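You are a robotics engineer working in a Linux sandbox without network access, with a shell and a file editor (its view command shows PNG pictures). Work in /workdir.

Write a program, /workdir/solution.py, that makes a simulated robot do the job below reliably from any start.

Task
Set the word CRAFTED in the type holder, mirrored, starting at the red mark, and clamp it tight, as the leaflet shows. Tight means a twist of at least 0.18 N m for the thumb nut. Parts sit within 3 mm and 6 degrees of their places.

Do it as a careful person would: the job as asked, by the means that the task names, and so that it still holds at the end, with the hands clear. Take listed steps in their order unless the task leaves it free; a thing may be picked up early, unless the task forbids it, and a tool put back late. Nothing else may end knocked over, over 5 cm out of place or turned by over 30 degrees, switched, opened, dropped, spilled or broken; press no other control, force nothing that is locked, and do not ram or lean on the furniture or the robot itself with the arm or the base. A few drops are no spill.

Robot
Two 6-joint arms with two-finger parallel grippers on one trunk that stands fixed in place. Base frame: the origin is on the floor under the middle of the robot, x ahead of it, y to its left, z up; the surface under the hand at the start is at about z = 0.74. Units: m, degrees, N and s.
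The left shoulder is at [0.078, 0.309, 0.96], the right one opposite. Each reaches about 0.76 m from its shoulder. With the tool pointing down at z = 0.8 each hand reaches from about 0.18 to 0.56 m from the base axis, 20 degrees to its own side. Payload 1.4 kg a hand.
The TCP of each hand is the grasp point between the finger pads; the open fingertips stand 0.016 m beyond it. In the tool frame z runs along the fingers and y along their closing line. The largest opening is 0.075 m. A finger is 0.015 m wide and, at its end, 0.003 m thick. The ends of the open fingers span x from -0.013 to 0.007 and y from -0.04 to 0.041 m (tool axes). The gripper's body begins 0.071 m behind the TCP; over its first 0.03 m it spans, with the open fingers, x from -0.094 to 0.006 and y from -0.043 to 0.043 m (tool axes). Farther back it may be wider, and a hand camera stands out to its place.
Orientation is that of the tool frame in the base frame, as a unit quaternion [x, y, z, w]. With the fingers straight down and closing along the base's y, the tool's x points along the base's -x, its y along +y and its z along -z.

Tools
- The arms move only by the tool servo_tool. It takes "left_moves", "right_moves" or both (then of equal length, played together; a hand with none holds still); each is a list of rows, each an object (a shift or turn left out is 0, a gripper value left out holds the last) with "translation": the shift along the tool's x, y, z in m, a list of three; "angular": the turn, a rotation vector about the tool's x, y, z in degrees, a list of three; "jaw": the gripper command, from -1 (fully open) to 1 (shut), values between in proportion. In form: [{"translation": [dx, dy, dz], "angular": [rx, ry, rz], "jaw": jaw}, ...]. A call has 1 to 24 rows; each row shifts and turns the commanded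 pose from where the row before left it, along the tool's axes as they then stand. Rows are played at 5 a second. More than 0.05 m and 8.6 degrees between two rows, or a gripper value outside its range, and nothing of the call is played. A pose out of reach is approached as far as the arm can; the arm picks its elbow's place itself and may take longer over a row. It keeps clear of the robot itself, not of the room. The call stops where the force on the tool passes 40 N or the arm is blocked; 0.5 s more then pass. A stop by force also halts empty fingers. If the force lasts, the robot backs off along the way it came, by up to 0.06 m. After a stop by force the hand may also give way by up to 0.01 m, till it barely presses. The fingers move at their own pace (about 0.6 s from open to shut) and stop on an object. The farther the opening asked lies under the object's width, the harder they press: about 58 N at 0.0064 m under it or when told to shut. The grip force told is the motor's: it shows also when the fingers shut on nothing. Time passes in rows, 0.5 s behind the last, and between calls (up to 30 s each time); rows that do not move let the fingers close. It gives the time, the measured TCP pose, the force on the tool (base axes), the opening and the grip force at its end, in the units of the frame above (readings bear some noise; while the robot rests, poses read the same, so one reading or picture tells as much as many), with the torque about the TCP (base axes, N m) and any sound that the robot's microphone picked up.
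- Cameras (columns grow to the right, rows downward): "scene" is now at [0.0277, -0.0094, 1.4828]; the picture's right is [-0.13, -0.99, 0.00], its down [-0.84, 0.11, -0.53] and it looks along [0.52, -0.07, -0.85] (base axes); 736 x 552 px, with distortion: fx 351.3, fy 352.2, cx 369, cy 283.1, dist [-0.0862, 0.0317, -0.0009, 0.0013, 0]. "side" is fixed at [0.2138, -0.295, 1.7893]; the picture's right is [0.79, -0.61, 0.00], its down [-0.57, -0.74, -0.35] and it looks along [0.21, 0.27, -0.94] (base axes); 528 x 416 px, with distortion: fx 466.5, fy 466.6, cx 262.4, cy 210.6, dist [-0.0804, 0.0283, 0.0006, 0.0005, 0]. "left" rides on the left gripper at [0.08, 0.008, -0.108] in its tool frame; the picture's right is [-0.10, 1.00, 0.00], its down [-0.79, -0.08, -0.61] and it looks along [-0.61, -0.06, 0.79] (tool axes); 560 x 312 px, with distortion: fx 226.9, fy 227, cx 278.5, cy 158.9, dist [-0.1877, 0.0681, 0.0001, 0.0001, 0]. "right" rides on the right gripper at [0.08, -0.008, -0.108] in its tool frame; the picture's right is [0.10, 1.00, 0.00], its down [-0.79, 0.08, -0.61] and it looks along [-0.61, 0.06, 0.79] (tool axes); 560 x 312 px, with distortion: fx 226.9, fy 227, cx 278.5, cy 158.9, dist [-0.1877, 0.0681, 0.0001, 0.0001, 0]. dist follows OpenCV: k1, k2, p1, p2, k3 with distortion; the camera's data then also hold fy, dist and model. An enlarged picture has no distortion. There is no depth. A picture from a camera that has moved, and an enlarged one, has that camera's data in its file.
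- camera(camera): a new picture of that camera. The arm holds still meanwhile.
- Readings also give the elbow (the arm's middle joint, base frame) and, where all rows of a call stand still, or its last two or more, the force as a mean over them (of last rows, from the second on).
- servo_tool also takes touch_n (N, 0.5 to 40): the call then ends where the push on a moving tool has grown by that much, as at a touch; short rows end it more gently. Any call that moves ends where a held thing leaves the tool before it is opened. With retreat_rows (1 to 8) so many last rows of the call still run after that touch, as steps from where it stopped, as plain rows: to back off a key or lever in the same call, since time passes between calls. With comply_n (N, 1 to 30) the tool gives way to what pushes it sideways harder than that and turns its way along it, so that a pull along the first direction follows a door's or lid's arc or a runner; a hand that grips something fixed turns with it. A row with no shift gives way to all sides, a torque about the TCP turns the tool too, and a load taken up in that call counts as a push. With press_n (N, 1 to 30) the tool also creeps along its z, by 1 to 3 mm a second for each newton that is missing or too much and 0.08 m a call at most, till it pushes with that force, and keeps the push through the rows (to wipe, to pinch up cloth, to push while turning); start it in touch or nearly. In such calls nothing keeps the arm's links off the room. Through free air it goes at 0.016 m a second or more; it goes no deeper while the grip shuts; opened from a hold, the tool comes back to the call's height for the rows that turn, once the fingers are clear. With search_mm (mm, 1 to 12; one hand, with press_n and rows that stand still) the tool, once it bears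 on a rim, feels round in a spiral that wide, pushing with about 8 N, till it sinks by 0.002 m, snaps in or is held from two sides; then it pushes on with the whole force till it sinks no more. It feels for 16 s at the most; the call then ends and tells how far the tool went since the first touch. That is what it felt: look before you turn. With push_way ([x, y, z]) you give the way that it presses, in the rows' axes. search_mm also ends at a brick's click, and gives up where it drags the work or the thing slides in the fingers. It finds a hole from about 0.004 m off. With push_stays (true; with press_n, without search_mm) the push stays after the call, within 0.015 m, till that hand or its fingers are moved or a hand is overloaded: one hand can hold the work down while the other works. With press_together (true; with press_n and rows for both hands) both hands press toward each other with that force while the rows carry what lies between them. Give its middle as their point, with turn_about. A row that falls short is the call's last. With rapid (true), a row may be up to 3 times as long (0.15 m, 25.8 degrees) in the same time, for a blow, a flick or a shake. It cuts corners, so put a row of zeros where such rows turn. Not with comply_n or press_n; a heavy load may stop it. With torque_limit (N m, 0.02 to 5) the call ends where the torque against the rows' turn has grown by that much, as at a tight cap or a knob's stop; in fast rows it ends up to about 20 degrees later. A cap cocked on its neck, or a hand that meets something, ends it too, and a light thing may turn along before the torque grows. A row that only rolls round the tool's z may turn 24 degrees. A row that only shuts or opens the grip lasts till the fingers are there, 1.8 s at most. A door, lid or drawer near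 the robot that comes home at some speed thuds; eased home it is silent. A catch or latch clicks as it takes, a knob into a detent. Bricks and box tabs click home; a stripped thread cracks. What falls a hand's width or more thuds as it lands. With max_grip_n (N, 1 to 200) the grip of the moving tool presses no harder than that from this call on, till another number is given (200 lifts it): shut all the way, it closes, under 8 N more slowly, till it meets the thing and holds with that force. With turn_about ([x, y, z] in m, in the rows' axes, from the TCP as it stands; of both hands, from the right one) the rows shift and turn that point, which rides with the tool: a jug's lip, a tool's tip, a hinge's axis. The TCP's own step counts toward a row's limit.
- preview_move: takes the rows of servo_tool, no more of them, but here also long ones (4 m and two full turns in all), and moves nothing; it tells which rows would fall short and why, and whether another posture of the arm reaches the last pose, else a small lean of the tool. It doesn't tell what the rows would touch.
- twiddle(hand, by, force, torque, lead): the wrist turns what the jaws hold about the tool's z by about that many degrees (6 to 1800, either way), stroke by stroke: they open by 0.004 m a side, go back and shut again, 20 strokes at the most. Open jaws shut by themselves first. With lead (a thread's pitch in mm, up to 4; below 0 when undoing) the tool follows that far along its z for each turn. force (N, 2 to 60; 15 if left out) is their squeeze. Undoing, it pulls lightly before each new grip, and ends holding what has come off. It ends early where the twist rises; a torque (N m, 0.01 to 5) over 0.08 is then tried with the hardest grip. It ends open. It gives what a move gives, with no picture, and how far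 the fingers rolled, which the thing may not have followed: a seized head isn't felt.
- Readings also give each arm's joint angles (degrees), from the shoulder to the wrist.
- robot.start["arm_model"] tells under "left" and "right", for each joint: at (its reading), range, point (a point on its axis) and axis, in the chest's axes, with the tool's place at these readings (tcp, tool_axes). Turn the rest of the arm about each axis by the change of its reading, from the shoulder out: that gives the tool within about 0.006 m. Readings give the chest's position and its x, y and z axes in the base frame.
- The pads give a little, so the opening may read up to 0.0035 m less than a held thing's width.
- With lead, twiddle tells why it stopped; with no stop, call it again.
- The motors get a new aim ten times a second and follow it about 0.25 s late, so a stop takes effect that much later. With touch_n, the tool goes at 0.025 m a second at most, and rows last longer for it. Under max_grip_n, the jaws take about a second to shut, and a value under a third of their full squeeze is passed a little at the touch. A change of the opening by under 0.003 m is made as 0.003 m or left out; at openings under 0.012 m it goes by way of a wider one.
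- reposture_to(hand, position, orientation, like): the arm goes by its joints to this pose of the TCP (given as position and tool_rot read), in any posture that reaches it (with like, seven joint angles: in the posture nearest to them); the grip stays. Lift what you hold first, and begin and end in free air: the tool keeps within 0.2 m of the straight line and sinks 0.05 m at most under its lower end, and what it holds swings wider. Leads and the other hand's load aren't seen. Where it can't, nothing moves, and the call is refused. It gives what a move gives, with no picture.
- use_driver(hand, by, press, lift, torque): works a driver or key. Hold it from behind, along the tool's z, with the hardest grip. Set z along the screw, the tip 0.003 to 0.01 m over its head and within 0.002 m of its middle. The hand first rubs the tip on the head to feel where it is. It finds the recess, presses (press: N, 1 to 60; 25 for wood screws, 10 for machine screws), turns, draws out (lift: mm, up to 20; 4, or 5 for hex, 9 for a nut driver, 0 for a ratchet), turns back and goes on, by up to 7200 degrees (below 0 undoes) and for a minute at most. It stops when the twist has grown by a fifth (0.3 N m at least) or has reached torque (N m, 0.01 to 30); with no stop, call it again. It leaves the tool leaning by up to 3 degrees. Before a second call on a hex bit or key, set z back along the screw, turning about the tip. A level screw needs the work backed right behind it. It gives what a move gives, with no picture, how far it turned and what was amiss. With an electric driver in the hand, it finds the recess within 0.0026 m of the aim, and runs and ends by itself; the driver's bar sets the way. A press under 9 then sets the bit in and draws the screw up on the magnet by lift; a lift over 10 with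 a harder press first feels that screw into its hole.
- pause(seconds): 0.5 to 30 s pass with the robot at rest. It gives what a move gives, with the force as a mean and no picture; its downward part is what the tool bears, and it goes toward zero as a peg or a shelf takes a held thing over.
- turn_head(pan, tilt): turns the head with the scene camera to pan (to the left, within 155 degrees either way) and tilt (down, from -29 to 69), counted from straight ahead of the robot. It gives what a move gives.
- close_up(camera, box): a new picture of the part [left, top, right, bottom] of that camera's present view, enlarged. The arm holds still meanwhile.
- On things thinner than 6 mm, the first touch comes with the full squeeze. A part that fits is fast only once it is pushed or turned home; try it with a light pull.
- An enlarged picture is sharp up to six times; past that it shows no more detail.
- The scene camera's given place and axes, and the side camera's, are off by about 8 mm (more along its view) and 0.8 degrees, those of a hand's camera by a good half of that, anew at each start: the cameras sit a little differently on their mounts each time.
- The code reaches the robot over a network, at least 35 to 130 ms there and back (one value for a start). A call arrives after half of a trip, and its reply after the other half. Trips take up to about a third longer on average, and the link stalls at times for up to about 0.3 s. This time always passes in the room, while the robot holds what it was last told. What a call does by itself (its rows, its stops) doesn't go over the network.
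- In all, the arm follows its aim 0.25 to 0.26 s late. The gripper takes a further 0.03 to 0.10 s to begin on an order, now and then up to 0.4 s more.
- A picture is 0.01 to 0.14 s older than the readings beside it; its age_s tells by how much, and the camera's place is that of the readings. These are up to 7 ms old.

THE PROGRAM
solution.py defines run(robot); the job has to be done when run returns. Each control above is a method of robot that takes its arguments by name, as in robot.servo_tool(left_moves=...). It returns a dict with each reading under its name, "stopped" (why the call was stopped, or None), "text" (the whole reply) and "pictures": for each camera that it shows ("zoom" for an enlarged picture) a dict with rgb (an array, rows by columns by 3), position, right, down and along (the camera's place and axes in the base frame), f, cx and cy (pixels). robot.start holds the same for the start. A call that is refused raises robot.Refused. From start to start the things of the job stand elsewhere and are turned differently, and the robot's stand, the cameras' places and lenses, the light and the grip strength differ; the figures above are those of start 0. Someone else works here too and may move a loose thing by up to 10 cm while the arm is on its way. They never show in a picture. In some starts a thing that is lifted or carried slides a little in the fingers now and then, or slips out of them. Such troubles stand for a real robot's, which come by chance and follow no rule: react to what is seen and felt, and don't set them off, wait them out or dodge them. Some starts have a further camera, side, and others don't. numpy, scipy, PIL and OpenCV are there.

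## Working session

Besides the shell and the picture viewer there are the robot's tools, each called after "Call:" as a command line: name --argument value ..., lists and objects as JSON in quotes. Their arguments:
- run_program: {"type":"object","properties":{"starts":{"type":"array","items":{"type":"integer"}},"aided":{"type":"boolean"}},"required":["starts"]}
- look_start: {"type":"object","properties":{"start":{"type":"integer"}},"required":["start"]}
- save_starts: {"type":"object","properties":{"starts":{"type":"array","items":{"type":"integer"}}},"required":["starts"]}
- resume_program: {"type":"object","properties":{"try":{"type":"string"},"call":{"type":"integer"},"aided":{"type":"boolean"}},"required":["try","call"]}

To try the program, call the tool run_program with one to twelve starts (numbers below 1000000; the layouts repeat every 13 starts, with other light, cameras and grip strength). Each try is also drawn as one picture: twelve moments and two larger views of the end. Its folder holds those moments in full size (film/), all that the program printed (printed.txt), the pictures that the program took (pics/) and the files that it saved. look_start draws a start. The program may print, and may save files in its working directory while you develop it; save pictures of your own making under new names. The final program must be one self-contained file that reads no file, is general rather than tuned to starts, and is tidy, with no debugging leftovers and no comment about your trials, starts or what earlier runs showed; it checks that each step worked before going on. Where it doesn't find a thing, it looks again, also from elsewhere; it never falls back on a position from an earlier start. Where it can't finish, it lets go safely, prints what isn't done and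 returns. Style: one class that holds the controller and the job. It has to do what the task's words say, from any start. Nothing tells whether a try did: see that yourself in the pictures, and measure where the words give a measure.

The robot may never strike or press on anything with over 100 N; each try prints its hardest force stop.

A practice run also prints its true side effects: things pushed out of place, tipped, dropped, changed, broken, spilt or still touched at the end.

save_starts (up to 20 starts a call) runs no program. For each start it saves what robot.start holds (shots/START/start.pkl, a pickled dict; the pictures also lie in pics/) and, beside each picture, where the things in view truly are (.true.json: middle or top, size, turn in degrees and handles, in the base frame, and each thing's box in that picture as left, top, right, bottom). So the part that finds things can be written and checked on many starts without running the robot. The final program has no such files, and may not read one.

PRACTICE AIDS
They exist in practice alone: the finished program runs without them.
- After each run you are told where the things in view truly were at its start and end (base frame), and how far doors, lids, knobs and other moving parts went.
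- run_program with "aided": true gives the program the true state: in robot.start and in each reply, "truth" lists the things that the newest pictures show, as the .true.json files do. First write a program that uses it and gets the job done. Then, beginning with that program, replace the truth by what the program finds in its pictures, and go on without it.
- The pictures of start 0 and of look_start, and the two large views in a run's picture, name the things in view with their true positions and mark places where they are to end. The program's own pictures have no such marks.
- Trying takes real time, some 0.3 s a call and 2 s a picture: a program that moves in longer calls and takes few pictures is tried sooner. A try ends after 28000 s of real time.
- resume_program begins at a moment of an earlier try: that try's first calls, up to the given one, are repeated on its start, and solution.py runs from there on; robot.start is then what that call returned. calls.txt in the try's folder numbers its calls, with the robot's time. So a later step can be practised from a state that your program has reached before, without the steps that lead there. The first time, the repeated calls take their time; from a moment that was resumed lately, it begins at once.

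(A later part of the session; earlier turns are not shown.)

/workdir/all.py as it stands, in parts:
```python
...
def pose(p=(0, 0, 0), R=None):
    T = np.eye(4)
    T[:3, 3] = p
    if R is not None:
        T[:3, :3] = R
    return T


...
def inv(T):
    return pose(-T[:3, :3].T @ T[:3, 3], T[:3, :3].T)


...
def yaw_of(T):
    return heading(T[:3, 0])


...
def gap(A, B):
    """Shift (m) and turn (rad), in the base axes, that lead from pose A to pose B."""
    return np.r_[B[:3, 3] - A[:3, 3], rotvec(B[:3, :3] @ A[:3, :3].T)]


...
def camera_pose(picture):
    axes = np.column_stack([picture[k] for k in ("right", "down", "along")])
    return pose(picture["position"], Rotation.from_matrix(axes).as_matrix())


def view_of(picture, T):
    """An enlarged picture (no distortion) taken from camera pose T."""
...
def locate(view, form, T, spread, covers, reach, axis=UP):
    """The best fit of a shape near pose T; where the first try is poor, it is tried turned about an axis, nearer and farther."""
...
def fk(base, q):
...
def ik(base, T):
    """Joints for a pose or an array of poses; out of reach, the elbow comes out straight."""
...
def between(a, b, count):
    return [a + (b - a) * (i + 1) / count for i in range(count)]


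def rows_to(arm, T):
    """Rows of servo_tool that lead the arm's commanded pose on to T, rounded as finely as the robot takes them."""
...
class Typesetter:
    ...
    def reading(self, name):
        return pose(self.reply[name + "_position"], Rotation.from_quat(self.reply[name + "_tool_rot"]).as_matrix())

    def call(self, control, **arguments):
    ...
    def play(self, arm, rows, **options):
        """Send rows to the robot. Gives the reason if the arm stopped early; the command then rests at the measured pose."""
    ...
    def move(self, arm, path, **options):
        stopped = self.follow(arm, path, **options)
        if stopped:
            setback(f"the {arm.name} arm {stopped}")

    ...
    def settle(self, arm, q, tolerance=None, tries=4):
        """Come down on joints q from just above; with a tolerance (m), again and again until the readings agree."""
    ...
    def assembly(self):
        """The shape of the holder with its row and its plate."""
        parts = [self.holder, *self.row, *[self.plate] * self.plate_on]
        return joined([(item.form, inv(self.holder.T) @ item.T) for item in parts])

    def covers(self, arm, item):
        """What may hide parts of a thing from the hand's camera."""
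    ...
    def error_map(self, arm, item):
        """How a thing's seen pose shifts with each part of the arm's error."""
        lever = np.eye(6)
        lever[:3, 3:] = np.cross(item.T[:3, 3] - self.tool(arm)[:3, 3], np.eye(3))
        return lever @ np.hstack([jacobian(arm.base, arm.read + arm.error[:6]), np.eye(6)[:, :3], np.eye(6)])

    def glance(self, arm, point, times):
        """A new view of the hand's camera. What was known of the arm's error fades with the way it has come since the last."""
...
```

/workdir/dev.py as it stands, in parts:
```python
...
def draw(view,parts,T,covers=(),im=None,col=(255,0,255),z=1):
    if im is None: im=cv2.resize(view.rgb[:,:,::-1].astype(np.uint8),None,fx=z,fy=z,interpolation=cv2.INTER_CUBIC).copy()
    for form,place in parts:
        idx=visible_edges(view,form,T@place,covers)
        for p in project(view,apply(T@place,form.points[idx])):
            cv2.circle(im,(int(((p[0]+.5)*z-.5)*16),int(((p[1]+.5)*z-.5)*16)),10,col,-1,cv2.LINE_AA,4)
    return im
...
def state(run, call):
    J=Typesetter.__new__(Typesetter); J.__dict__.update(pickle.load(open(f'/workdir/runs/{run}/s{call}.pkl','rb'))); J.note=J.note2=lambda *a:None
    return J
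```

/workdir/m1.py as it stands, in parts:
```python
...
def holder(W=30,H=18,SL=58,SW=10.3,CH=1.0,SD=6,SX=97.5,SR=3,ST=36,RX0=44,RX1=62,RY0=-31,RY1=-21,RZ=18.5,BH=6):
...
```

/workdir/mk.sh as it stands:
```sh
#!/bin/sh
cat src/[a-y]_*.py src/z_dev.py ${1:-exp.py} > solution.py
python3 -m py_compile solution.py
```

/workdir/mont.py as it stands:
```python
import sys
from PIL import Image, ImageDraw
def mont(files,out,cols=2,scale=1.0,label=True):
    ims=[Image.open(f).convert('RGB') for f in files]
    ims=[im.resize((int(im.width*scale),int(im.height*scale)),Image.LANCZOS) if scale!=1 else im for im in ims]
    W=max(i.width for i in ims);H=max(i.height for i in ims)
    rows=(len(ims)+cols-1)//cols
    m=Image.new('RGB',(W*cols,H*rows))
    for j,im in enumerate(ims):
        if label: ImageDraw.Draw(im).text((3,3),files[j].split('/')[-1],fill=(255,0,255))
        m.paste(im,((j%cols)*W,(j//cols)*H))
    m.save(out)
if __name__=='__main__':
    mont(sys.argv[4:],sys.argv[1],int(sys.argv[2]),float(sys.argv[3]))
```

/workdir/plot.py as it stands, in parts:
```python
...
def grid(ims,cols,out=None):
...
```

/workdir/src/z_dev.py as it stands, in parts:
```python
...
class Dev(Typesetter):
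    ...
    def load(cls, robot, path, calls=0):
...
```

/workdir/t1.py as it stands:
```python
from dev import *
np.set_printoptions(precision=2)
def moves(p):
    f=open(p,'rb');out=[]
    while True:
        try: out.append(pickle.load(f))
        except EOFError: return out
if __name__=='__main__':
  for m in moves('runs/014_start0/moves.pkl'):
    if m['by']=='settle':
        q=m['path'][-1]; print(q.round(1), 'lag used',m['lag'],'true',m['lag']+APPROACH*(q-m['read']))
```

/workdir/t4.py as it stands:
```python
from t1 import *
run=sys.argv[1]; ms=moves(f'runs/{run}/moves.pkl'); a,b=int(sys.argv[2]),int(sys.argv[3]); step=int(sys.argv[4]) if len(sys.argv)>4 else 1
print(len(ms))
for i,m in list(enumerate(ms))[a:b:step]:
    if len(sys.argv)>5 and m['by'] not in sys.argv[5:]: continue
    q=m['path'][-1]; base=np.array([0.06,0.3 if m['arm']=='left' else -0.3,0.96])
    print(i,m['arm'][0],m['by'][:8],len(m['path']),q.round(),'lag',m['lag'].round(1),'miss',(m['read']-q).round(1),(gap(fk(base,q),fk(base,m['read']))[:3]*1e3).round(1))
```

```bash
cd /workdir && python3 t4.py 021_start0 414 432; grep -n "" runs/021_start0/printed.txt | cut -c1-200 | tail -42; cat > t9.py <<'E'
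from dev import *
import os,re
np.set_printoptions(precision=1)
for run in('021_start0','021_start2'):
  cs=sorted(int(f[1:-4]) for f in os.listdir('runs/'+run) if re.match(r's\d+.pkl',f))
  for c in cs[1::5]:
    J=state(run,c)
    print(run,c,[(a.error[:6].round(1).tolist(),(a.error[6:9]*1e3).round().tolist()) for a in J.arms])
E
python3 t9.py
```

```text
485
414 l run_down 24 [-33.  75.  27.  75. -14.  89.] lag [ 0.3  2.  -0.5  0.1  1.2  0.8] miss [ 0.  -2.1 -0.1 -2.2 -0.1 -1.2] [12.4 -8.2 20.5]
415 l wind_bac 24 [-33.  76.  24.  77.  16. -92.] lag [ 0.3  2.  -0.5  0.1  1.2  0.8] miss [ -0.4 -12.9  26.6 -18.8   2.2  -0.8] [ 0.2  2.7 -1.8]
416 l settle 15 [-33.  71.  35.  71.  15. -92.] lag [ 0.3  2.  -0.5  0.1  1.2  0.8] miss [ -0.5  -9.6  20.4 -14.2   1.4  -1.6] [-7.5  4.7 -5.4]
417 l settle 15 [-33.  70.  36.  71.  16. -92.] lag [ 0.1  2.7 -0.5  0.1  0.6  1.5] miss [ -0.3  -8.9  19.6 -14.1   0.8  -1. ] [-6.4  4.  -7.4]
418 l settle 15 [-33.  71.  35.  71.  16. -92.] lag [ 0.   2.7 -0.5  0.1  0.3  1.8] miss [ -0.1  -9.   19.6 -14.8   0.4  -0.4] [-4.   2.7 -7. ]
419 l let_go 6 [-34.  59.  54.  60.  16. -92.] lag [-0.1  2.7 -0.5  0.1  0.1  2. ] miss [ -0.4  -7.1  14.5 -12.9   0.8  -1.2] [-2.2 -0.2 -0.3]
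420 l travel 19 [ 40.  -5. 105.  73.   0.   0.] lag [-0.1  2.7 -0.5  0.1  0.1  2. ] miss [  9.   -7.6  13.8 -10.5  -5.9   6.6] [-27.    6.6 -32.7]
421 l travel 19 [-33.  67.  39.  71.  16. -91.] lag [-0.1  2.7 -0.5  0.1  0.1  2. ] miss [ -0.6  -8.9  20.3 -15.   -0.3  -0.6] [-11.3   0.  -11.5]
422 l settle 14 [-33.  70.  37.  70.  16. -92.] lag [-0.1  2.7 -0.5  0.1  0.1  2. ] miss [ -0.1  -8.4  18.7 -14.2   0.2  -0.5] [-4.9  3.  -7.7]
423 l wind_bac 1 [-33.  70.  37.  70.  16. -92.] lag [-0.1  2.7 -0.5  0.1  0.1  2. ] miss [ -0.1  -8.4  18.7 -14.3   0.2  -0.5] [-4.5  2.8 -7.8]
424 l settle 15 [-33.  70.  37.  70.  16. -92.] lag [-0.1  2.7 -0.5  0.1  0.1  2. ] miss [ -0.2  -7.9  17.6 -14.    0.2  -0.5] [-2.5  0.7 -7.5]
425 l settle 15 [-33.  70.  37.  70.  16. -92.] lag [-0.2  2.7 -0.5  0.1  0.   2. ] miss [  0.   -8.4  18.6 -14.1   0.1  -0.4] [-4.1  3.4 -7.2]
426 l settle 16 [-33.  70.  37.  70.  16. -92.] lag [-0.1  2.7 -0.5  0.1  0.   2. ] miss [  0.1  -8.5  18.8 -14.7   0.2  -0.3] [-2.1  2.7 -7.2]
427 l let_go 6 [-34.  58.  54.  59.  16. -92.] lag [-0.1  2.7 -0.5  0.1  0.   2. ] miss [ -0.4  -6.8  14.1 -12.3   0.7  -1.2] [-2.9  0.6 -0.9]
428 l travel 19 [ 40.  -5. 105.  73.   0.   0.] lag [-0.1  2.7 -0.5  0.1  0.   2. ] miss [  9.2  -7.8  13.9 -10.5  -6.1   6.7] [-27.6   6.5 -32.6]
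429 l travel 19 [-33.  67.  38.  71.  16. -92.] lag [-0.1  2.7 -0.5  0.1  0.   2. ] miss [ -0.5  -8.6  20.  -15.5  -0.3  -0.7] [ -7.7  -1.5 -11.9]
430 l settle 14 [-33.  69.  38.  69.  16. -92.] lag [-0.1  2.7 -0.5  0.1  0.   2. ] miss [ -0.   -8.4  18.5 -13.9   0.   -0.4] [-5.9  3.6 -7.5]
431 l wind_bac 1 [-33.  69.  38.  69.  16. -92.] lag [-0.1  2.7 -0.5  0.1  0.   2. ] miss [ -0.   -8.3  18.5 -13.9   0.   -0.4] [-5.7  3.6 -7.6]
127:[787 t1474] stud -1 0.71 31.7
128:[787 t1474] survey 2 [('unknown', 'u', 0.0), ('unknown', 'u', 0.0), ('unknown', 'u', 0.0), ('unknown', 'u', 0.0), ('brass', 'h', 0.45)]
129:[827 t1562] look l holder FAIL item [0. 0. 0. 0. 0. 0.] tool [0. 0. 0. 0. 0. 0.]
130:Looking again, as the nut isn't on its stud.
131:[830 t1570] stud 1 0.68 25.8
132:[830 t1570] stud -1 0.69 30.2
133:[831 t1570] survey 2 [('unknown', 'u', 0.0), ('unknown', 'u', 0.0), ('unknown', 'u', 0.0), ('unknown', 'u', 0.0), ('brass', 'h', 0.45)]
134:Looking again, as the grip on the nut is wrong.
135:[875 t1665] stud 1 0.67 25.6
136:[875 t1665] stud -1 0.7 29.1
137:[876 t1665] survey 2 [('unknown', 'u', 0.0), ('unknown', 'u', 0.0), ('unknown', 'u', 0.0), ('unknown', 'u', 0.0), ('brass', 'h', 0.45)]
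138:Looking again, as the grip on the nut is wrong.
139:[894 t1706] stud 1 0.68 25.8
140:[894 t1706] stud -1 0.7 29.1
141:[894 t1706] survey 2 [('unknown', 'u', 0.0), ('unknown', 'u', 0.0), ('unknown', 'u', 0.0), ('unknown', 'u', 0.0), ('brass', 'h', 0.45)]
142:Looking again, as the grip on the nut is wrong.
143:[912 t1744] stud 1 0.67 25.7
144:[912 t1744] stud -1 0.67 29.1
145:[912 t1744] survey 2 [('unknown', 'u', 0.0), ('unknown', 'u', 0.0), ('unknown', 'u', 0.0), ('unknown', 'u', 0.0), ('brass', 'h', 0.45)]
146:Looking again, as the grip on the nut is wrong.
147:[930 t1784] stud 1 0.69 25.6
148:[930 t1784] stud -1 0.69 29.2
149:[931 t1784] survey 2 [('unknown', 'u', 0.0), ('unknown', 'u', 0.0), ('unknown', 'u', 0.0), ('unknown', 'u', 0.0), ('brass', 'h', 0.45)]
150:Looking again, as the grip on the nut is wrong.
151:[949 t1825] stud 1 0.69 25.7
152:[949 t1825] stud -1 0.69 29.1
153:[949 t1825] survey 2 [('unknown', 'u', 0.0), ('unknown', 'u', 0.0), ('unknown', 'u', 0.0), ('unknown', 'u', 0.0), ('brass', 'h', 0.45)]
154:Looking again, as the grip on the nut is wrong.
155:[967 t1867] stud 1 0.69 25.7
156:[967 t1867] stud -1 0.68 29.1
157:[967 t1867] survey 2 [('unknown', 'u', 0.0), ('unknown', 'u', 0.0), ('unknown', 'u', 0.0), ('unknown', 'u', 0.0), ('brass', 'h', 0.45)]
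158:Looking again, as the grip on the nut is wrong.
159:[985 t1905] stud 1 0.67 25.8
160:[985 t1905] stud -1 0.67 29.2
161:[985 t1905] survey 2 [('unknown', 'u', 0.0), ('unknown', 'u', 0.0), ('unknown', 'u', 0.0), ('unknown', 'u', 0.0), ('brass', 'h', 0.45)]
162:Looking again, as the grip on the nut is wrong.
163:[1003 t1948] stud 1 0.68 25.8
164:[1003 t1948] stud -1 0.69 29.2
165:[1003 t1948] survey 2 [('unknown', 'u', 0.0), ('unknown', 'u', 0.0), ('unknown', 'u', 0.0), ('unknown', 'u', 0.0), ('brass', 'h', 0.45)]
166:Looking again, as the grip on the nut is wrong.
167:Not done: tighten a nut, tighten a nut
168:[1019 t1992] end [('holder', [0.0, 0.0, 18.0], 0), ('c', [51.0, 0.0, 25.0], 0), ('r', [36.0, 1.0, 25.0], 0), ('a', [20.0, 1.0, 25.0], 0), ('f', [5.0, 1.0, 25.0], 0), ('t', [-8.0, 1.0, 25.0], 0), (
021_start0 76 [([-0.5, 0.4, 0.7, 3.1, 1.3, 0.2], [6.0, 10.0, 4.0]), ([0.8, 0.2, 0.3, 1.3, -0.1, 0.9], [-2.0, 4.0, 3.0])]
021_start0 206 [([-0.1, 0.1, 0.4, 3.5, 1.0, 0.6], [4.0, 7.0, 1.0]), ([0.1, 0.5, 0.1, 0.7, -0.1, 0.3], [-6.0, 7.0, 3.0])]
021_start0 320 [([-0.1, -0.1, 0.4, 3.6, 1.0, 0.6], [3.0, 7.0, -0.0]), ([0.1, 0.6, -0.3, 0.8, -0.5, 0.4], [-7.0, 8.0, 1.0])]
021_start0 467 [([-0.2, 0.0, 0.2, 3.7, 1.4, 0.7], [4.0, 8.0, -1.0]), ([0.2, 0.5, -0.4, 1.3, -0.4, 0.5], [-6.0, 8.0, 1.0])]
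021_start0 787 [([-0.2, 0.0, 0.2, 3.7, 1.4, 0.7], [4.0, 8.0, -1.0]), ([0.2, 0.5, -0.0, 0.8, 0.2, 0.6], [-7.0, 7.0, 3.0])]
021_start0 931 [([-0.0, 0.4, -0.3, 3.6, 0.1, 0.5], [2.0, 8.0, -0.0]), ([0.2, 0.5, -0.0, 0.8, 0.2, 0.6], [-7.0, 7.0, 3.0])]
021_start2 70 [([0.4, -0.2, 0.1, -0.8, -0.7, -2.1], [-11.0, 0.0, -2.0]), ([0.3, -0.7, 0.0, -0.8, -0.7, 2.0], [-10.0, 1.0, -2.0])]
021_start2 244 [([0.6, -0.0, 0.0, -1.1, -0.3, -2.7], [-12.0, 0.0, -1.0]), ([0.3, -0.7, 0.0, -0.8, -0.7, 2.0], [-10.0, 1.0, -2.0])]
021_start2 401 [([0.6, -0.2, 0.1, -1.2, -0.7, -2.8], [-12.0, -0.0, -2.0]), ([0.3, -0.7, 0.0, -0.8, -0.7, 2.0], [-10.0, 1.0, -2.0])]
021_start2 558 [([0.6, -0.2, 0.1, -1.2, -0.7, -2.8], [-12.0, -0.0, -2.0]), ([1.0, -1.3, 0.3, -2.9, -1.1, 2.3], [-16.0, -4.0, -2.0])]
```

```bash
cd /workdir && cat > t9.py <<'E'
from dev import *
import os,re
np.set_printoptions(precision=1)
for run in('021_start0','021_start2'):
  cs=sorted(int(f[1:-4]) for f in os.listdir('runs/'+run) if re.match(r's\d+.pkl',f))
  print(run,' '.join(f"{c}:({(J:=state(run,c)).holder.T[0,3]*1e3:.1f},{J.holder.T[1,3]*1e3:.1f},{yaw_of(J.holder.T):.1f})" for c in cs))
E
python3 t9.py; python3 t4.py 021_start0 340 392
```

```text
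021_start0 11:(491.4,-66.1,-95.4) 76:(491.5,-66.0,-95.4) 101:(491.4,-66.0,-95.4) 123:(491.5,-66.0,-95.4) 154:(491.4,-66.1,-95.4) 180:(491.4,-66.0,-95.4) 206:(491.4,-66.0,-95.4) 238:(491.5,-66.0,-95.4) 261:(491.4,-66.0,-95.4) 283:(491.4,-66.0,-95.4) 290:(491.5,-66.0,-95.4) 320:(491.5,-66.0,-95.4) 354:(491.4,-66.0,-95.3) 374:(491.4,-66.0,-95.4) 394:(491.5,-66.0,-95.4) 428:(491.5,-66.0,-95.4) 467:(491.5,-66.0,-95.4) 497:(491.5,-66.0,-95.4) 546:(491.6,-66.0,-95.4) 575:(491.5,-66.0,-95.4) 610:(491.4,-66.0,-95.4) 787:(491.4,-66.0,-95.4) 831:(491.5,-66.0,-95.3) 876:(491.6,-66.1,-95.3) 894:(491.5,-66.0,-95.4) 912:(491.5,-66.0,-95.4) 931:(491.5,-66.0,-95.3) 949:(491.5,-66.0,-95.3) 967:(491.4,-66.0,-95.3) 985:(491.4,-66.0,-95.3) 1003:(491.4,-66.0,-95.3)
021_start2 10:(498.4,20.3,-90.4) 70:(498.4,20.2,-90.3) 95:(498.5,20.2,-90.4) 138:(498.5,20.2,-90.4) 165:(498.5,20.2,-90.3) 210:(498.4,20.2,-90.3) 244:(498.5,20.2,-90.4) 278:(498.5,20.2,-90.4) 306:(498.4,20.2,-90.3) 334:(498.5,20.2,-90.4) 367:(498.5,20.2,-90.3) 401:(498.5,20.2,-90.4) 450:(498.5,20.2,-90.4) 512:(498.4,20.2,-90.4) 544:(498.5,20.3,-90.3) 551:(498.4,20.3,-90.3) 558:(498.6,20.3,-90.3) 568:(498.2,20.2,-90.4) 745:(498.4,20.2,-90.4) 987:(498.5,20.1,-90.3) 1007:(498.5,20.1,-90.4)
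485
340 r feel_str 2 [17. 44. 88. 34. -6. 24.] lag [0.4 1.6 0.2 1.2 0.8 0.6] miss [ 0.2  0.1  0.4 -1.   0.1 -1.3] [ 1.1  1.1 -1.7]
341 r feel_str 2 [17. 44. 87. 35. -8. 32.] lag [0.4 1.6 0.2 1.2 0.8 0.6] miss [ 0.2  0.4 -0.3 -0.3 -0.1 -0.5] [ 1.2  1.5 -1.7]
342 r feel_str 2 [17. 45. 87. 37. -9. 40.] lag [0.4 1.6 0.2 1.2 0.8 0.6] miss [ 0.3  0.3 -0.1 -0.5 -0.3 -0.5] [ 1.   1.6 -1.8]
343 r feel_str 2 [ 17.  45.  86.  39. -11.  48.] lag [0.4 1.6 0.2 1.2 0.8 0.6] miss [ 0.2  0.2  0.1 -0.8 -0.1 -1.1] [ 1.2  1.3 -2. ]
344 r feel_str 2 [ 17.  45.  85.  41. -12.  56.] lag [0.4 1.6 0.2 1.2 0.8 0.6] miss [ 0.2  0.3  0.  -0.7 -0.2 -1.1] [ 1.   1.2 -1.9]
345 r feel_str 2 [ 17.  46.  84.  43. -13.  64.] lag [0.4 1.6 0.2 1.2 0.8 0.6] miss [ 0.2  0.4 -0.2 -0.4 -0.2 -1.1] [ 0.9  1.  -2. ]
346 r feel_str 2 [ 17.  47.  83.  46. -14.  73.] lag [0.4 1.6 0.2 1.2 0.8 0.6] miss [ 0.2  0.2  0.1 -0.6 -0.2 -1. ] [ 0.6  1.2 -1.8]
347 r feel_str 2 [ 17.  47.  81.  48. -14.  81.] lag [0.4 1.6 0.2 1.2 0.8 0.6] miss [ 0.2  0.2 -0.  -0.5 -0.2 -1.4] [ 0.3  0.9 -1.7]
348 r feel_str 2 [ 17.  48.  80.  51. -14.  89.] lag [0.4 1.6 0.2 1.2 0.8 0.6] miss [ 0.3  0.   0.4 -0.8 -0.4 -1.2] [-0.1  1.  -1.8]
349 r wind_bac 24 [ 16.  48.  80.  52.  16. -93.] lag [0.4 1.6 0.2 1.2 0.8 0.6] miss [ 0.  -0.   0.1 -0.5 -0.   1.5] [0.4 0.  0. ]
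350 r feel_str 2 [ 16.  47.  81.  48.  15. -81.] lag [0.4 1.6 0.2 1.2 0.8 0.6] miss [-0.   0.3 -0.4  0.3 -0.3 -1.2] [ 1.4 -0.8 -0.5]
351 r feel_str 2 [ 16.  47.  83.  45.  15. -72.] lag [0.4 1.6 0.2 1.2 0.8 0.6] miss [-0.   0.3 -0.6  0.4 -0.2 -1.2] [ 2.  -0.5  0.1]
352 r feel_str 2 [ 16.  46.  84.  43.  14. -64.] lag [0.4 1.6 0.2 1.2 0.8 0.6] miss [-0.   0.4 -0.7  0.5 -0.2 -0.7] [ 2.2 -0.5  0.1]
353 r feel_str 2 [ 16.  45.  85.  40.  13. -56.] lag [0.4 1.6 0.2 1.2 0.8 0.6] miss [-0.1  0.5 -1.   0.7 -0.1 -0.5] [ 2.3 -0.5  0. ]
354 r feel_str 2 [ 16.  45.  86.  38.  12. -48.] lag [0.4 1.6 0.2 1.2 0.8 0.6] miss [-0.2  0.3 -0.6  0.3  0.2 -1.1] [ 2.5 -0.6  0.2]
355 r feel_str 2 [ 16.  45.  87.  36.  10. -40.] lag [0.4 1.6 0.2 1.2 0.8 0.6] miss [-0.2  0.4 -0.8  0.5  0.2 -0.9] [ 2.6 -0.8  0.2]
356 r feel_str 2 [ 16.  44.  87.  35.   8. -32.] lag [0.4 1.6 0.2 1.2 0.8 0.6] miss [-0.2  0.2 -0.4  0.   0.3 -1.1] [ 2.5 -0.6  0. ]
357 r feel_str 2 [ 16.  44.  88.  33.   7. -24.] lag [0.4 1.6 0.2 1.2 0.8 0.6] miss [-0.2  0.5 -1.   0.6  0.4 -1.2] [ 2.6 -0.6 -0.1]
358 r feel_str 2 [ 16.  44.  88.  33.   5. -16.] lag [0.4 1.6 0.2 1.2 0.8 0.6] miss [ 0.1  0.2 -0.4 -0.   0.4 -0.9] [1.5 2.  0. ]
359 r feel_str 2 [16. 44. 89. 32.  3. -8.] lag [0.4 1.6 0.2 1.2 0.8 0.6] miss [ 0.2  0.2 -0.4 -0.1  0.3 -0.9] [1.6 2.1 0. ]
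360 r feel_str 2 [16. 44. 89. 32.  1. -0.] lag [0.4 1.6 0.2 1.2 0.8 0.6] miss [ 0.2  0.2 -0.4 -0.   0.3 -1. ] [1.7 2.1 0.2]
361 r feel_str 2 [16. 44. 89. 32. -2.  8.] lag [0.4 1.6 0.2 1.2 0.8 0.6] miss [ 0.2  0.2 -0.5  0.   0.2 -0.9] [1.5 2.  0.3]
362 r feel_str 2 [16. 44. 88. 33. -4. 15.] lag [0.4 1.6 0.2 1.2 0.8 0.6] miss [ 0.2  0.3 -0.1 -0.4  0.2 -0.8] [ 1.   1.8 -1.5]
363 r feel_str 2 [17. 44. 88. 33. -6. 23.] lag [0.4 1.6 0.2 1.2 0.8 0.6] miss [ 0.2  0.2  0.  -0.6  0.2 -0.9] [ 1.   1.8 -1.5]
364 r feel_str 2 [17. 44. 87. 35. -7. 31.] lag [0.4 1.6 0.2 1.2 0.8 0.6] miss [ 0.2  0.2  0.1 -0.8  0.2 -1. ] [ 1.1  1.8 -1.5]
365 r feel_str 2 [17. 45. 87. 36. -9. 39.] lag [0.4 1.6 0.2 1.2 0.8 0.6] miss [ 0.2  0.1  0.1 -0.8  0.2 -1. ] [ 1.1  1.7 -1.4]
366 r feel_str 2 [ 17.  45.  86.  38. -11.  47.] lag [0.4 1.6 0.2 1.2 0.8 0.6] miss [ 0.1  0.2  0.1 -0.7  0.2 -0.9] [ 0.9  1.6 -1.3]
367 r feel_str 2 [ 17.  45.  85.  40. -12.  55.] lag [0.4 1.6 0.2 1.2 0.8 0.6] miss [ 0.1  0.2  0.1 -0.7  0.3 -1.1] [ 0.8  1.5 -1.3]
368 r feel_str 2 [ 17.  46.  84.  43. -13.  63.] lag [0.4 1.6 0.2 1.2 0.8 0.6] miss [ 0.1  0.2  0.1 -0.6  0.3 -1.1] [ 0.7  1.4 -1.3]
369 r feel_str 2 [ 17.  47.  83.  45. -14.  71.] lag [0.4 1.6 0.2 1.2 0.8 0.6] miss [ 0.1  0.2 -0.1 -0.4  0.1 -0.6] [ 0.7  1.5 -1.4]
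370 r feel_str 2 [ 17.  47.  81.  48. -14.  80.] lag [0.4 1.6 0.2 1.2 0.8 0.6] miss [ 0.1  0.2 -0.1 -0.4  0.1 -1.2] [ 0.3  1.3 -1.3]
371 r feel_str 2 [ 17.  48.  80.  51. -14.  88.] lag [0.4 1.6 0.2 1.2 0.8 0.6] miss [ 0.1  0.4 -0.4 -0.   0.1 -1. ] [ 0.2  1.2 -1.4]
372 r wind_bac 24 [ 16.  48.  80.  52.  16. -93.] lag [0.4 1.6 0.2 1.2 0.8 0.6] miss [ 0.1  0.1 -0.1 -0.2 -0.1  1.5] [-0.2 -0.1 -0.1]
373 r feel_str 2 [ 16.  47.  82.  48.  15. -80.] lag [0.4 1.6 0.2 1.2 0.8 0.6] miss [ 0.2  0.1 -0.4  0.  -0.2 -0.6] [2.1 1.8 0.7]
374 r feel_str 2 [ 16.  47.  83.  45.  15. -72.] lag [0.4 1.6 0.2 1.2 0.8 0.6] miss [ 0.2  0.4 -1.   0.8 -0.2 -0.6] [1.3 1.3 0.5]
375 r feel_str 2 [ 16.  46.  84.  42.  14. -64.] lag [0.4 1.6 0.2 1.2 0.8 0.6] miss [ 0.2  0.3 -0.7  0.6 -0.2 -1. ] [1.4 1.3 0.5]
376 r feel_str 2 [ 16.  45.  85.  40.  13. -56.] lag [0.4 1.6 0.2 1.2 0.8 0.6] miss [ 0.2  0.4 -0.9  0.7 -0.1 -0.8] [1.4 1.4 0.5]
377 r feel_str 2 [ 16.  45.  86.  38.  12. -48.] lag [0.4 1.6 0.2 1.2 0.8 0.6] miss [ 0.2  0.2 -0.6  0.4 -0.  -1.2] [1.5 1.4 0.5]
378 r feel_str 2 [ 16.  45.  87.  36.  10. -40.] lag [0.4 1.6 0.2 1.2 0.8 0.6] miss [ 0.2  0.3 -0.7  0.6  0.  -1.6] [1.7 1.3 0.5]
379 r feel_str 1 [ 16.  44.  87.  35.  10. -37.] lag [0.4 1.6 0.2 1.2 0.8 0.6] miss [ 0.2  0.3 -0.5  0.4  0.  -1.4] [1.5 1.3 0.3]
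380 r feel_str 1 [ 16.  44.  87.  35.   9. -34.] lag [0.4 1.6 0.2 1.2 0.8 0.6] miss [ 0.2  0.1 -0.2  0.   0.  -1.3] [1.4 1.3 0.4]
381 r feel_str 1 [ 16.  44.  88.  34.   8. -31.] lag [0.4 1.6 0.2 1.2 0.8 0.6] miss [ 0.3  0.2 -0.4  0.3 -0.1 -1.5] [1.4 1.4 0.4]
382 r feel_str 1 [ 16.  44.  88.  34.   8. -28.] lag [0.4 1.6 0.2 1.2 0.8 0.6] miss [ 0.3  0.3 -0.7  0.6  0.  -1.9] [1.5 1.4 0.4]
383 r feel_str 1 [ 16.  44.  88.  33.   7. -25.] lag [0.4 1.6 0.2 1.2 0.8 0.6] miss [ 0.2  0.4 -0.8  0.7  0.3 -2.4] [1.5 1.4 0.5]
384 r wind_bac 9 [ 16.  48.  80.  52.  16. -93.] lag [0.4 1.6 0.2 1.2 0.8 0.6] miss [-0.1 -0.   0.2 -0.6  0.   1.4] [ 0.4 -0.2 -0.5]
385 r travel 16 [-40.  -5. 105.  73.   0.   0.] lag [0.4 1.6 0.2 1.2 0.8 0.6] miss [ 0.1 -0.7 -0.9  0.2 -0.4 -0.6] [ 0.8 -2.2  6.2]
386 l travel 19 [-33.  67.  38.  71.  13. -92.] lag [ 0.3  1.5 -0.3  1.2  0.9  0.8] miss [-0.6 -0.1  0.  -0.4 -0.7  0.8] [-3.  -6.9  0.6]
387 l settle 14 [-33.  71.  34.  72.  15. -92.] lag [ 0.3  1.5 -0.3  1.2  0.9  0.8] miss [ 0.  -0.4  0.9 -0.5 -0.2  0.2] [-1.   0.1 -0.4]
388 l wind_bac 1 [-33.  71.  34.  72.  15. -92.] lag [ 0.3  1.7 -0.5  1.   1.   0.7] miss [ 0.  -0.   0.5 -0.2 -0.2  0.1] [-1.5  0.3 -2. ]
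389 l settle 16 [-33.  72.  32.  73.  16. -93.] lag [ 0.3  1.7 -0.5  1.   1.   0.7] miss [ 0.  -0.5  0.5 -0.2 -0.  -0.2] [ 0.2 -0.1  1.9]
390 l run_down 24 [-33.  72.  33.  72. -14.  88.] lag [ 0.3  1.9 -0.5  0.9  1.   0.8] miss [ 0.1 -0.3 -0.1 -0.8 -0.  -2. ] [ 2.9 -1.3  2.9]
391 l wind_bac 24 [-33.  73.  31.  74.  16. -93.] lag [ 0.3  1.9 -0.5  0.9  1.   0.8] miss [ 0.1 -0.9  2.6 -2.  -0.2  1.6] [-1.2  0.8 -3.7]
```

```bash
cd /workdir && cat > exp.py <<'E'


def run(robot):
    J = Dev(robot)
    arm = J.arms[0]
    for k, v in robot.start["arm_model"]["left"].items():
        if k == "joints": print([j["range"] for j in v])
    for q in ([-15, 60, 45, 15, 0, 0], [-33, 55, 45, 70, 15, -92]):
        q = np.array(q, float)
        J.move(arm, between(arm.goal, q, 20))
        for e in (26, 24, 23, 22, 21, 20, 18, 16):
            aim = arm.aim
            p = q + (45 - e) * np.array([0, 0.5, -1, 0.3, 0, 0])
            rows = rows_to(arm, fk(arm.base, p)); arm.aim = aim
            print(e, robot.preview_move(left_moves=rows)["text"][:230].replace("\n", " | "))
    for e in (30, 26, 24, 23, 22, 21, 20):
        p = q + (45 - e) * np.array([0, 0.5, -1, 0.3, 0, 0])
        J.play(arm, rows_to(arm, fk(arm.base, p)))
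        print(e, (arm.read - p).round(1), [(k, v) for k, v in J.reply.items() if not k.startswith(("left_", "right_", "chest", "head", "text", "pictures"))])
    arm.goal = p
    J.move(arm, between(p, q, 4)); print((arm.read - q).round(1))
    arm.aim = fk(arm.base, q)
    t = J.reply["t"]
    J.call("reposture_to", hand="left", position=arm.aim[:3, 3].tolist(), orientation=Rotation.from_matrix(arm.aim[:3, :3]).as_quat().tolist(), like=J.reply["left_joint angles"])
    print((arm.read - q).round(1), J.reply["t"] - t)
    for _ in range(2):
        J.settle(arm, q); print((arm.read - q).round(1))
E
./mk.sh; python3 -c "
import pickle;s=pickle.load(open('shots/0/start.pkl','rb'));print(str(s['arm_model']['left'])[:900])"
```

```text
{'at': [-28.05, 6.96, 0.0, 102.54, 72.62, 90.95, -27.14], 'range': [[-148.0, 173.0], [-88.0, 118.0], [0.0, 0.0], [2.0, 175.0], [-88.0, 88.0], [2.0, 178.0], [-118.0, 118.0]], 'point': [[0.06, 0.3, -0.0409], [0.0777, 0.3094, 0.0], [0.0777, 0.3094, 0.0], [0.1059, 0.3244, 0.2621], [0.3274, 0.4425, 0.2368], [0.3598, 0.4598, 0.1614], [0.3235, 0.4411, 0.1276]], 'axis': [[0.0, 0.0, -1.0], [-0.4703, 0.8825, 0.0], [0.0, 0.0, 0.0], [-0.4703, 0.8825, 0.0], [-0.4703, 0.8825, 0.0], [0.8819, 0.4699, -0.0371], [0.0405, 0.0027, 0.9992]], 'slides': [False, False, False, False, False, False, False], 'tcp': [0.2743, 0.4401, -0.0015], 'tool_axes': [[-0.9991, -0.0155, 0.0406], [-0.0156, 0.9999, -0.0021], [-0.0405, -0.0027, -0.9992]]}
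```

Call:
run_program --starts '[3]'

```text
start 3: the program ran to its end; ended at 25 s after 29 calls; force stops 0; side effects: none; picture: runs/024_start3/film.png
truly, at the start (base frame, m): type holder middle [0.524, -0.179, 0.758], turned -91.0 degrees; brass letter c middle [0.523, 0.205, 0.749], turned 2.0 degrees; brass letter r middle [0.738, 0.117, 0.755], turned 106.0 degrees; brass letter a middle [0.413, -0.091, 0.755], turned 79.0 degrees; brass letter f middle [0.562, 0.016, 0.761], turned -119.0 degrees; brass letter t middle [0.534, -0.028, 0.761], turned -14.0 degrees; brass letter e middle [0.485, 0.095, 0.761], turned -120.0 degrees; brass letter d middle [0.587, 0.056, 0.761], turned 4.0 degrees; blank spacer middle [0.399, -0.138, 0.752], turned 95.0 degrees; clamp plate middle [0.575, -0.436, 0.756], turned -89.0 degrees; thumb nut middle [0.505, -0.432, 0.751], turned 91.0 degrees; thumb nut middle [0.416, -0.527, 0.745], turned 121.0 degrees; yellow duster middle [0.541, 0.334, 0.75], its own corners [[0.682, 0.257, 0.741], [0.617, 0.442, 0.741], [0.438, 0.436, 0.743], [0.431, 0.259, 0.741]], 58% lying open; clamp plate board middle [0.54, -0.437, 0.747], turned -89.0 degrees; brass letter p middle [0.487, 0.065, 0.761], turned 89.0 degrees
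truly, at the end (base frame, m): type holder middle [0.524, -0.179, 0.758], turned -91.0 degrees; brass letter c middle [0.523, 0.205, 0.749], turned 2.0 degrees; brass letter r middle [0.738, 0.117, 0.755], turned 106.0 degrees; brass letter a middle [0.413, -0.091, 0.755], turned 79.0 degrees; brass letter f middle [0.562, 0.016, 0.761], turned -119.0 degrees; brass letter t middle [0.534, -0.028, 0.761], turned -14.0 degrees; brass letter e middle [0.485, 0.095, 0.761], turned -120.0 degrees; brass letter d middle [0.587, 0.056, 0.761], turned 4.0 degrees; blank spacer middle [0.399, -0.138, 0.752], turned 95.0 degrees; clamp plate middle [0.575, -0.436, 0.756], turned -89.0 degrees; thumb nut middle [0.505, -0.432, 0.751], turned 91.0 degrees; thumb nut middle [0.416, -0.527, 0.745], turned 121.0 degrees; brass letter p middle [0.487, 0.065, 0.761], turned 89.0 degrees; brass letter g middle [0.54, 0.065, 0.761], turned -94.0 degrees; letter board middle [0.54, 0.065, 0.743], turned -90.0 degrees; yellow duster middle [0.541, 0.334, 0.75], its own corners [[0.682, 0.257, 0.741], [0.617, 0.442, 0.741], [0.438, 0.436, 0.743], [0.431, 0.259, 0.741]], 58% lying open
26 every row is in reach
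24 every row is in reach
23 every row is in reach
22 every row is in reach
21 every row is in reach
20 every row is in reach
18 every row is in reach
16 every row is in reach
26 every row is in reach
24 every row is in reach
23 every row is in reach
22 every row is in reach
21 every row is in reach
20 every row is in reach
18 every row is in reach
16 every row is in reach
30 [ 0.  -1.9  1.2 -2.2  0.3 -0. ] [('stopped', None), ('t', 10.5), ("left joints allow a turn about the tool's z of", [0.0, -20.0])]
26 [ 0.1 -1.2  0.4 -1.2  0.2  0.1] [('stopped', None), ('t', 11.3), ("left joints allow a turn about the tool's z of", [0.0, -20.0])]
24 [ 0.  -0.4 -1.6  0.1  0.2  0.1] [('stopped', None), ('t', 12.1), ("left joints allow a turn about the tool's z of", [0.0, -20.0])]
23 [ 0.  -0.8 -0.7 -0.4  0.2  0.1] [('stopped', None), ('t', 12.8), ("left joints allow a turn about the tool's z of", [0.0, -20.0])]
22 [ 0.  -0.2 -2.   0.5  0.2  0.1] [('stopped', None), ('t', 13.7), ("left joints allow a turn about the tool's z of", [0.0, -20.0])]
21 [ 0.  -0.9 -0.5 -0.1  0.2  0.1] [('stopped', None), ('t', 14.6), ("left joints allow a turn about the tool's z of", [0.0, -20.0])]
20 [-0.  -0.2 -1.9  0.8  0.2 -0.1] [('stopped', None), ('t', 15.4), ("left joints allow a turn about the tool's z of", [0.0, -20.0])]
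[-0.1  0.1  0.1 -0.1  0.3  0. ]
[ 0.1  0.2  0.7 -0.7  0.2  0.1] 0.8000000000000007
[-0.  -0.5  0.9 -0.7  0.1  0.1]
[-0.2  0.2  0.5 -0.5  0.2  0. ]
```

```bash
cd /workdir && ls runs/021_start0/v08[0-2]* | tr '\n' ' '; python3 mont.py pics/m.png 3 0.9 $(ls runs/021_start0/v08[0-2]*look_holder.jpg | tail -9); sed -n 815,828p runs/021_start0/calls.txt
```

```text
runs/021_start0/v0801_look_holder.jpg runs/021_start0/v0801_look_nut.jpg runs/021_start0/v0803_look_holder.jpg runs/021_start0/v0803_look_nut.jpg runs/021_start0/v0805_look_holder.jpg runs/021_start0/v0805_look_nut.jpg runs/021_start0/v0807_look_holder.jpg runs/021_start0/v0807_look_nut.jpg runs/021_start0/v0814_look_holder.jpg runs/021_start0/v0814_look_nut.jpg runs/021_start0/v0816_look_holder.jpg runs/021_start0/v0816_look_nut.jpg runs/021_start0/v0818_look_holder.jpg runs/021_start0/v0818_look_nut.jpg runs/021_start0/v0820_look_holder.jpg runs/021_start0/v0820_look_nut.jpg runs/021_start0/v0827_look_holder.jpg 815 1537.9 s servo_tool
816 1538.0 s close_up
817 1541.8 s servo_tool
818 1541.8 s close_up
819 1545.9 s servo_tool
820 1546.0 s close_up
821 1548.5 s servo_tool
822 1549.2 s servo_tool
823 1554.6 s servo_tool
824 1555.9 s servo_tool
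825 1556.9 s servo_tool
826 1562.3 s servo_tool
827 1562.3 s close_up
828 1569.5 s servo_tool
```

View /workdir/pics/m.png

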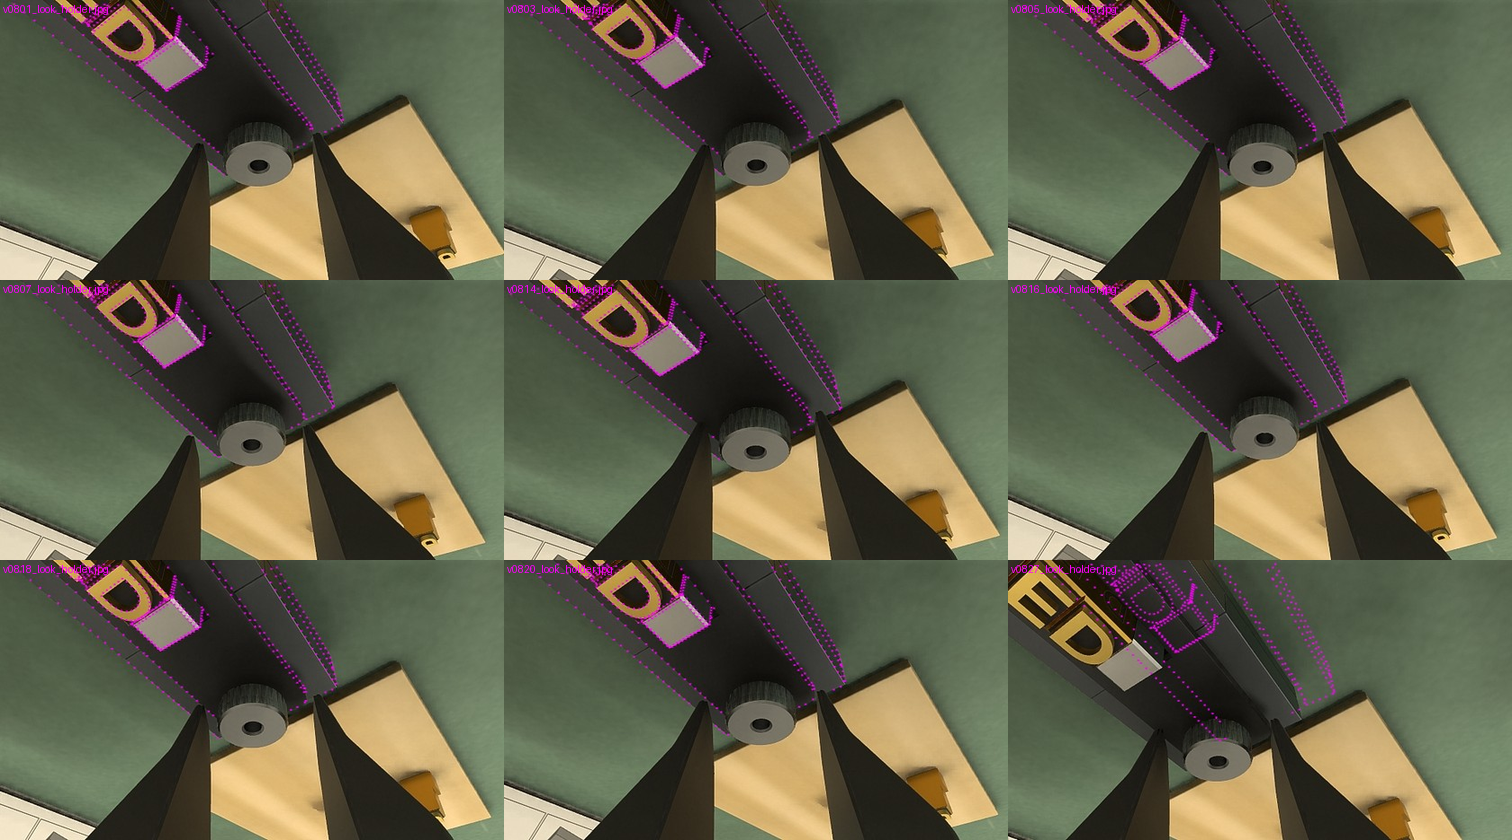

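```bash
cd /workdir && cp -r src src_v1 && ls runs/021_start2/pics | grep -E "^5(4|5|6|7)" | tr '\n' ' '; cat runs/021_start2/pics/547_zoom.json; cat > t10.py <<'E'
from dev import *
def pic(run,n):
    p=json.load(open(f'runs/{run}/pics/{n:03d}_zoom.json')); p['rgb']=cv2.imread(f'runs/{run}/pics/{n:03d}_zoom.png')[:,:,::-1]; return p
if __name__=='__main__':
  ims=[]
  for s,n in((544,547),(551,554),(558,564),(568,571)):
    J=state('021_start2',s); arm=J.arms[1]; p=pic('021_start2',n)
    st=pickle.load(open('shots/2/start.pkl','rb')); J.reply=st
    eye0=inv(J.reading('right'))@camera_pose(st['pictures']['right'])
    arm.read=ik(arm.base,camera_pose(p)@inv(eye0)); arm.opening=0.042
    J.zoom=lambda c,eye,pt,t:view_of(p,eye)
    v=J.glance(arm,None,2); item=J.holder
    H=J.error_map(arm,item); spread=item.doubt+H@arm.doubt@H.T; t0=time.time()
    f=locate(v,J.assembly(),item.T,4*spread,J.covers(arm,item),0.018)
    print(n,round(f.support,2),f.count,gap(item.T,f.T),round(time.time()-t0,1))
    ims.append(draw(v,[(J.assembly(),pose())],f.T,J.covers(arm,item)))
  grid(ims,2,'pics/m.png')
E
python3 t10.py
```

```text
542_zoom.json 542_zoom.png 547_zoom.json 547_zoom.png 553_zoom.json 553_zoom.png 558_zoom.json 558_zoom.png 560_zoom.json 560_zoom.png 565_zoom.json 565_zoom.png 566_zoom.json 566_zoom.png 567_zoom.json 567_zoom.png 569_zoom.json 569_zoom.png 571_zoom.json 571_zoom.png 573_zoom.json 573_zoom.png 575_zoom.json 575_zoom.png {"position": [0.4409, 0.0068, 0.8801], "right": [0.7808, 0.6191, -0.0838], "down": [0.4289, -0.4337, 0.7925], "along": [0.4543, -0.6547, -0.6043], "f": 406.6, "cx": 269.6, "cy": 221.4, "age_s": 0.019}547 0.69 896 [-0.0025 -0.0003 -0.0003 -0.0026  0.0047  0.0079] 0.4Traceback (most recent call last):
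  File "/workdir/t10.py", line 7, in <module>
    J=state('021_start2',s); arm=J.arms[1]; p=pic('021_start2',n)
                                              ~~~^^^^^^^^^^^^^^^^
  File "/workdir/t10.py", line 3, in pic
    p=json.load(open(f'runs/{run}/pics/{n:03d}_zoom.json')); p['rgb']=cv2.imread(f'runs/{run}/pics/{n:03d}_zoom.png')[:,:,::-1]; return p
                ~~~~^^^^^^^^^^^^^^^^^^^^^^^^^^^^^^^^^^^^^^
FileNotFoundError: [Errno 2] No such file or directory: 'runs/021_start2/pics/554_zoom.json'
```

```bash
cd /workdir && python3 - <<'E'
import re
s=open('t10.py').read()
s=s.replace("def pic(run,n):\n","def pic(run,n):\n    calls=[int(l.split()[0]) for l in open(f'runs/{run}/calls.txt') if 'close_up' in l]; files=sorted(int(f.split('/')[-1].split('_')[0]) for f in glob.glob(f'runs/{run}/pics/*_zoom.png')); assert len(calls)==len(files); n=files[calls.index(n)]\n")
open('t10.py','w').write(s)
E
python3 t10.py
```

```text
547 0.58 1377 [-0.0054  0.0053 -0.0004  0.0045  0.0264  0.0149] 7.4
554 0.46 1557 [-0.0158 -0.013  -0.0018 -0.0103 -0.0007  0.0056] 7.4
564 0.69 860 [ 0.004   0.0136  0.0142  0.0307 -0.0495  0.0127] 0.6
571 0.5 1519 [ 0.0014  0.0002 -0.0009 -0.0001  0.0105  0.0369] 7.0
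```

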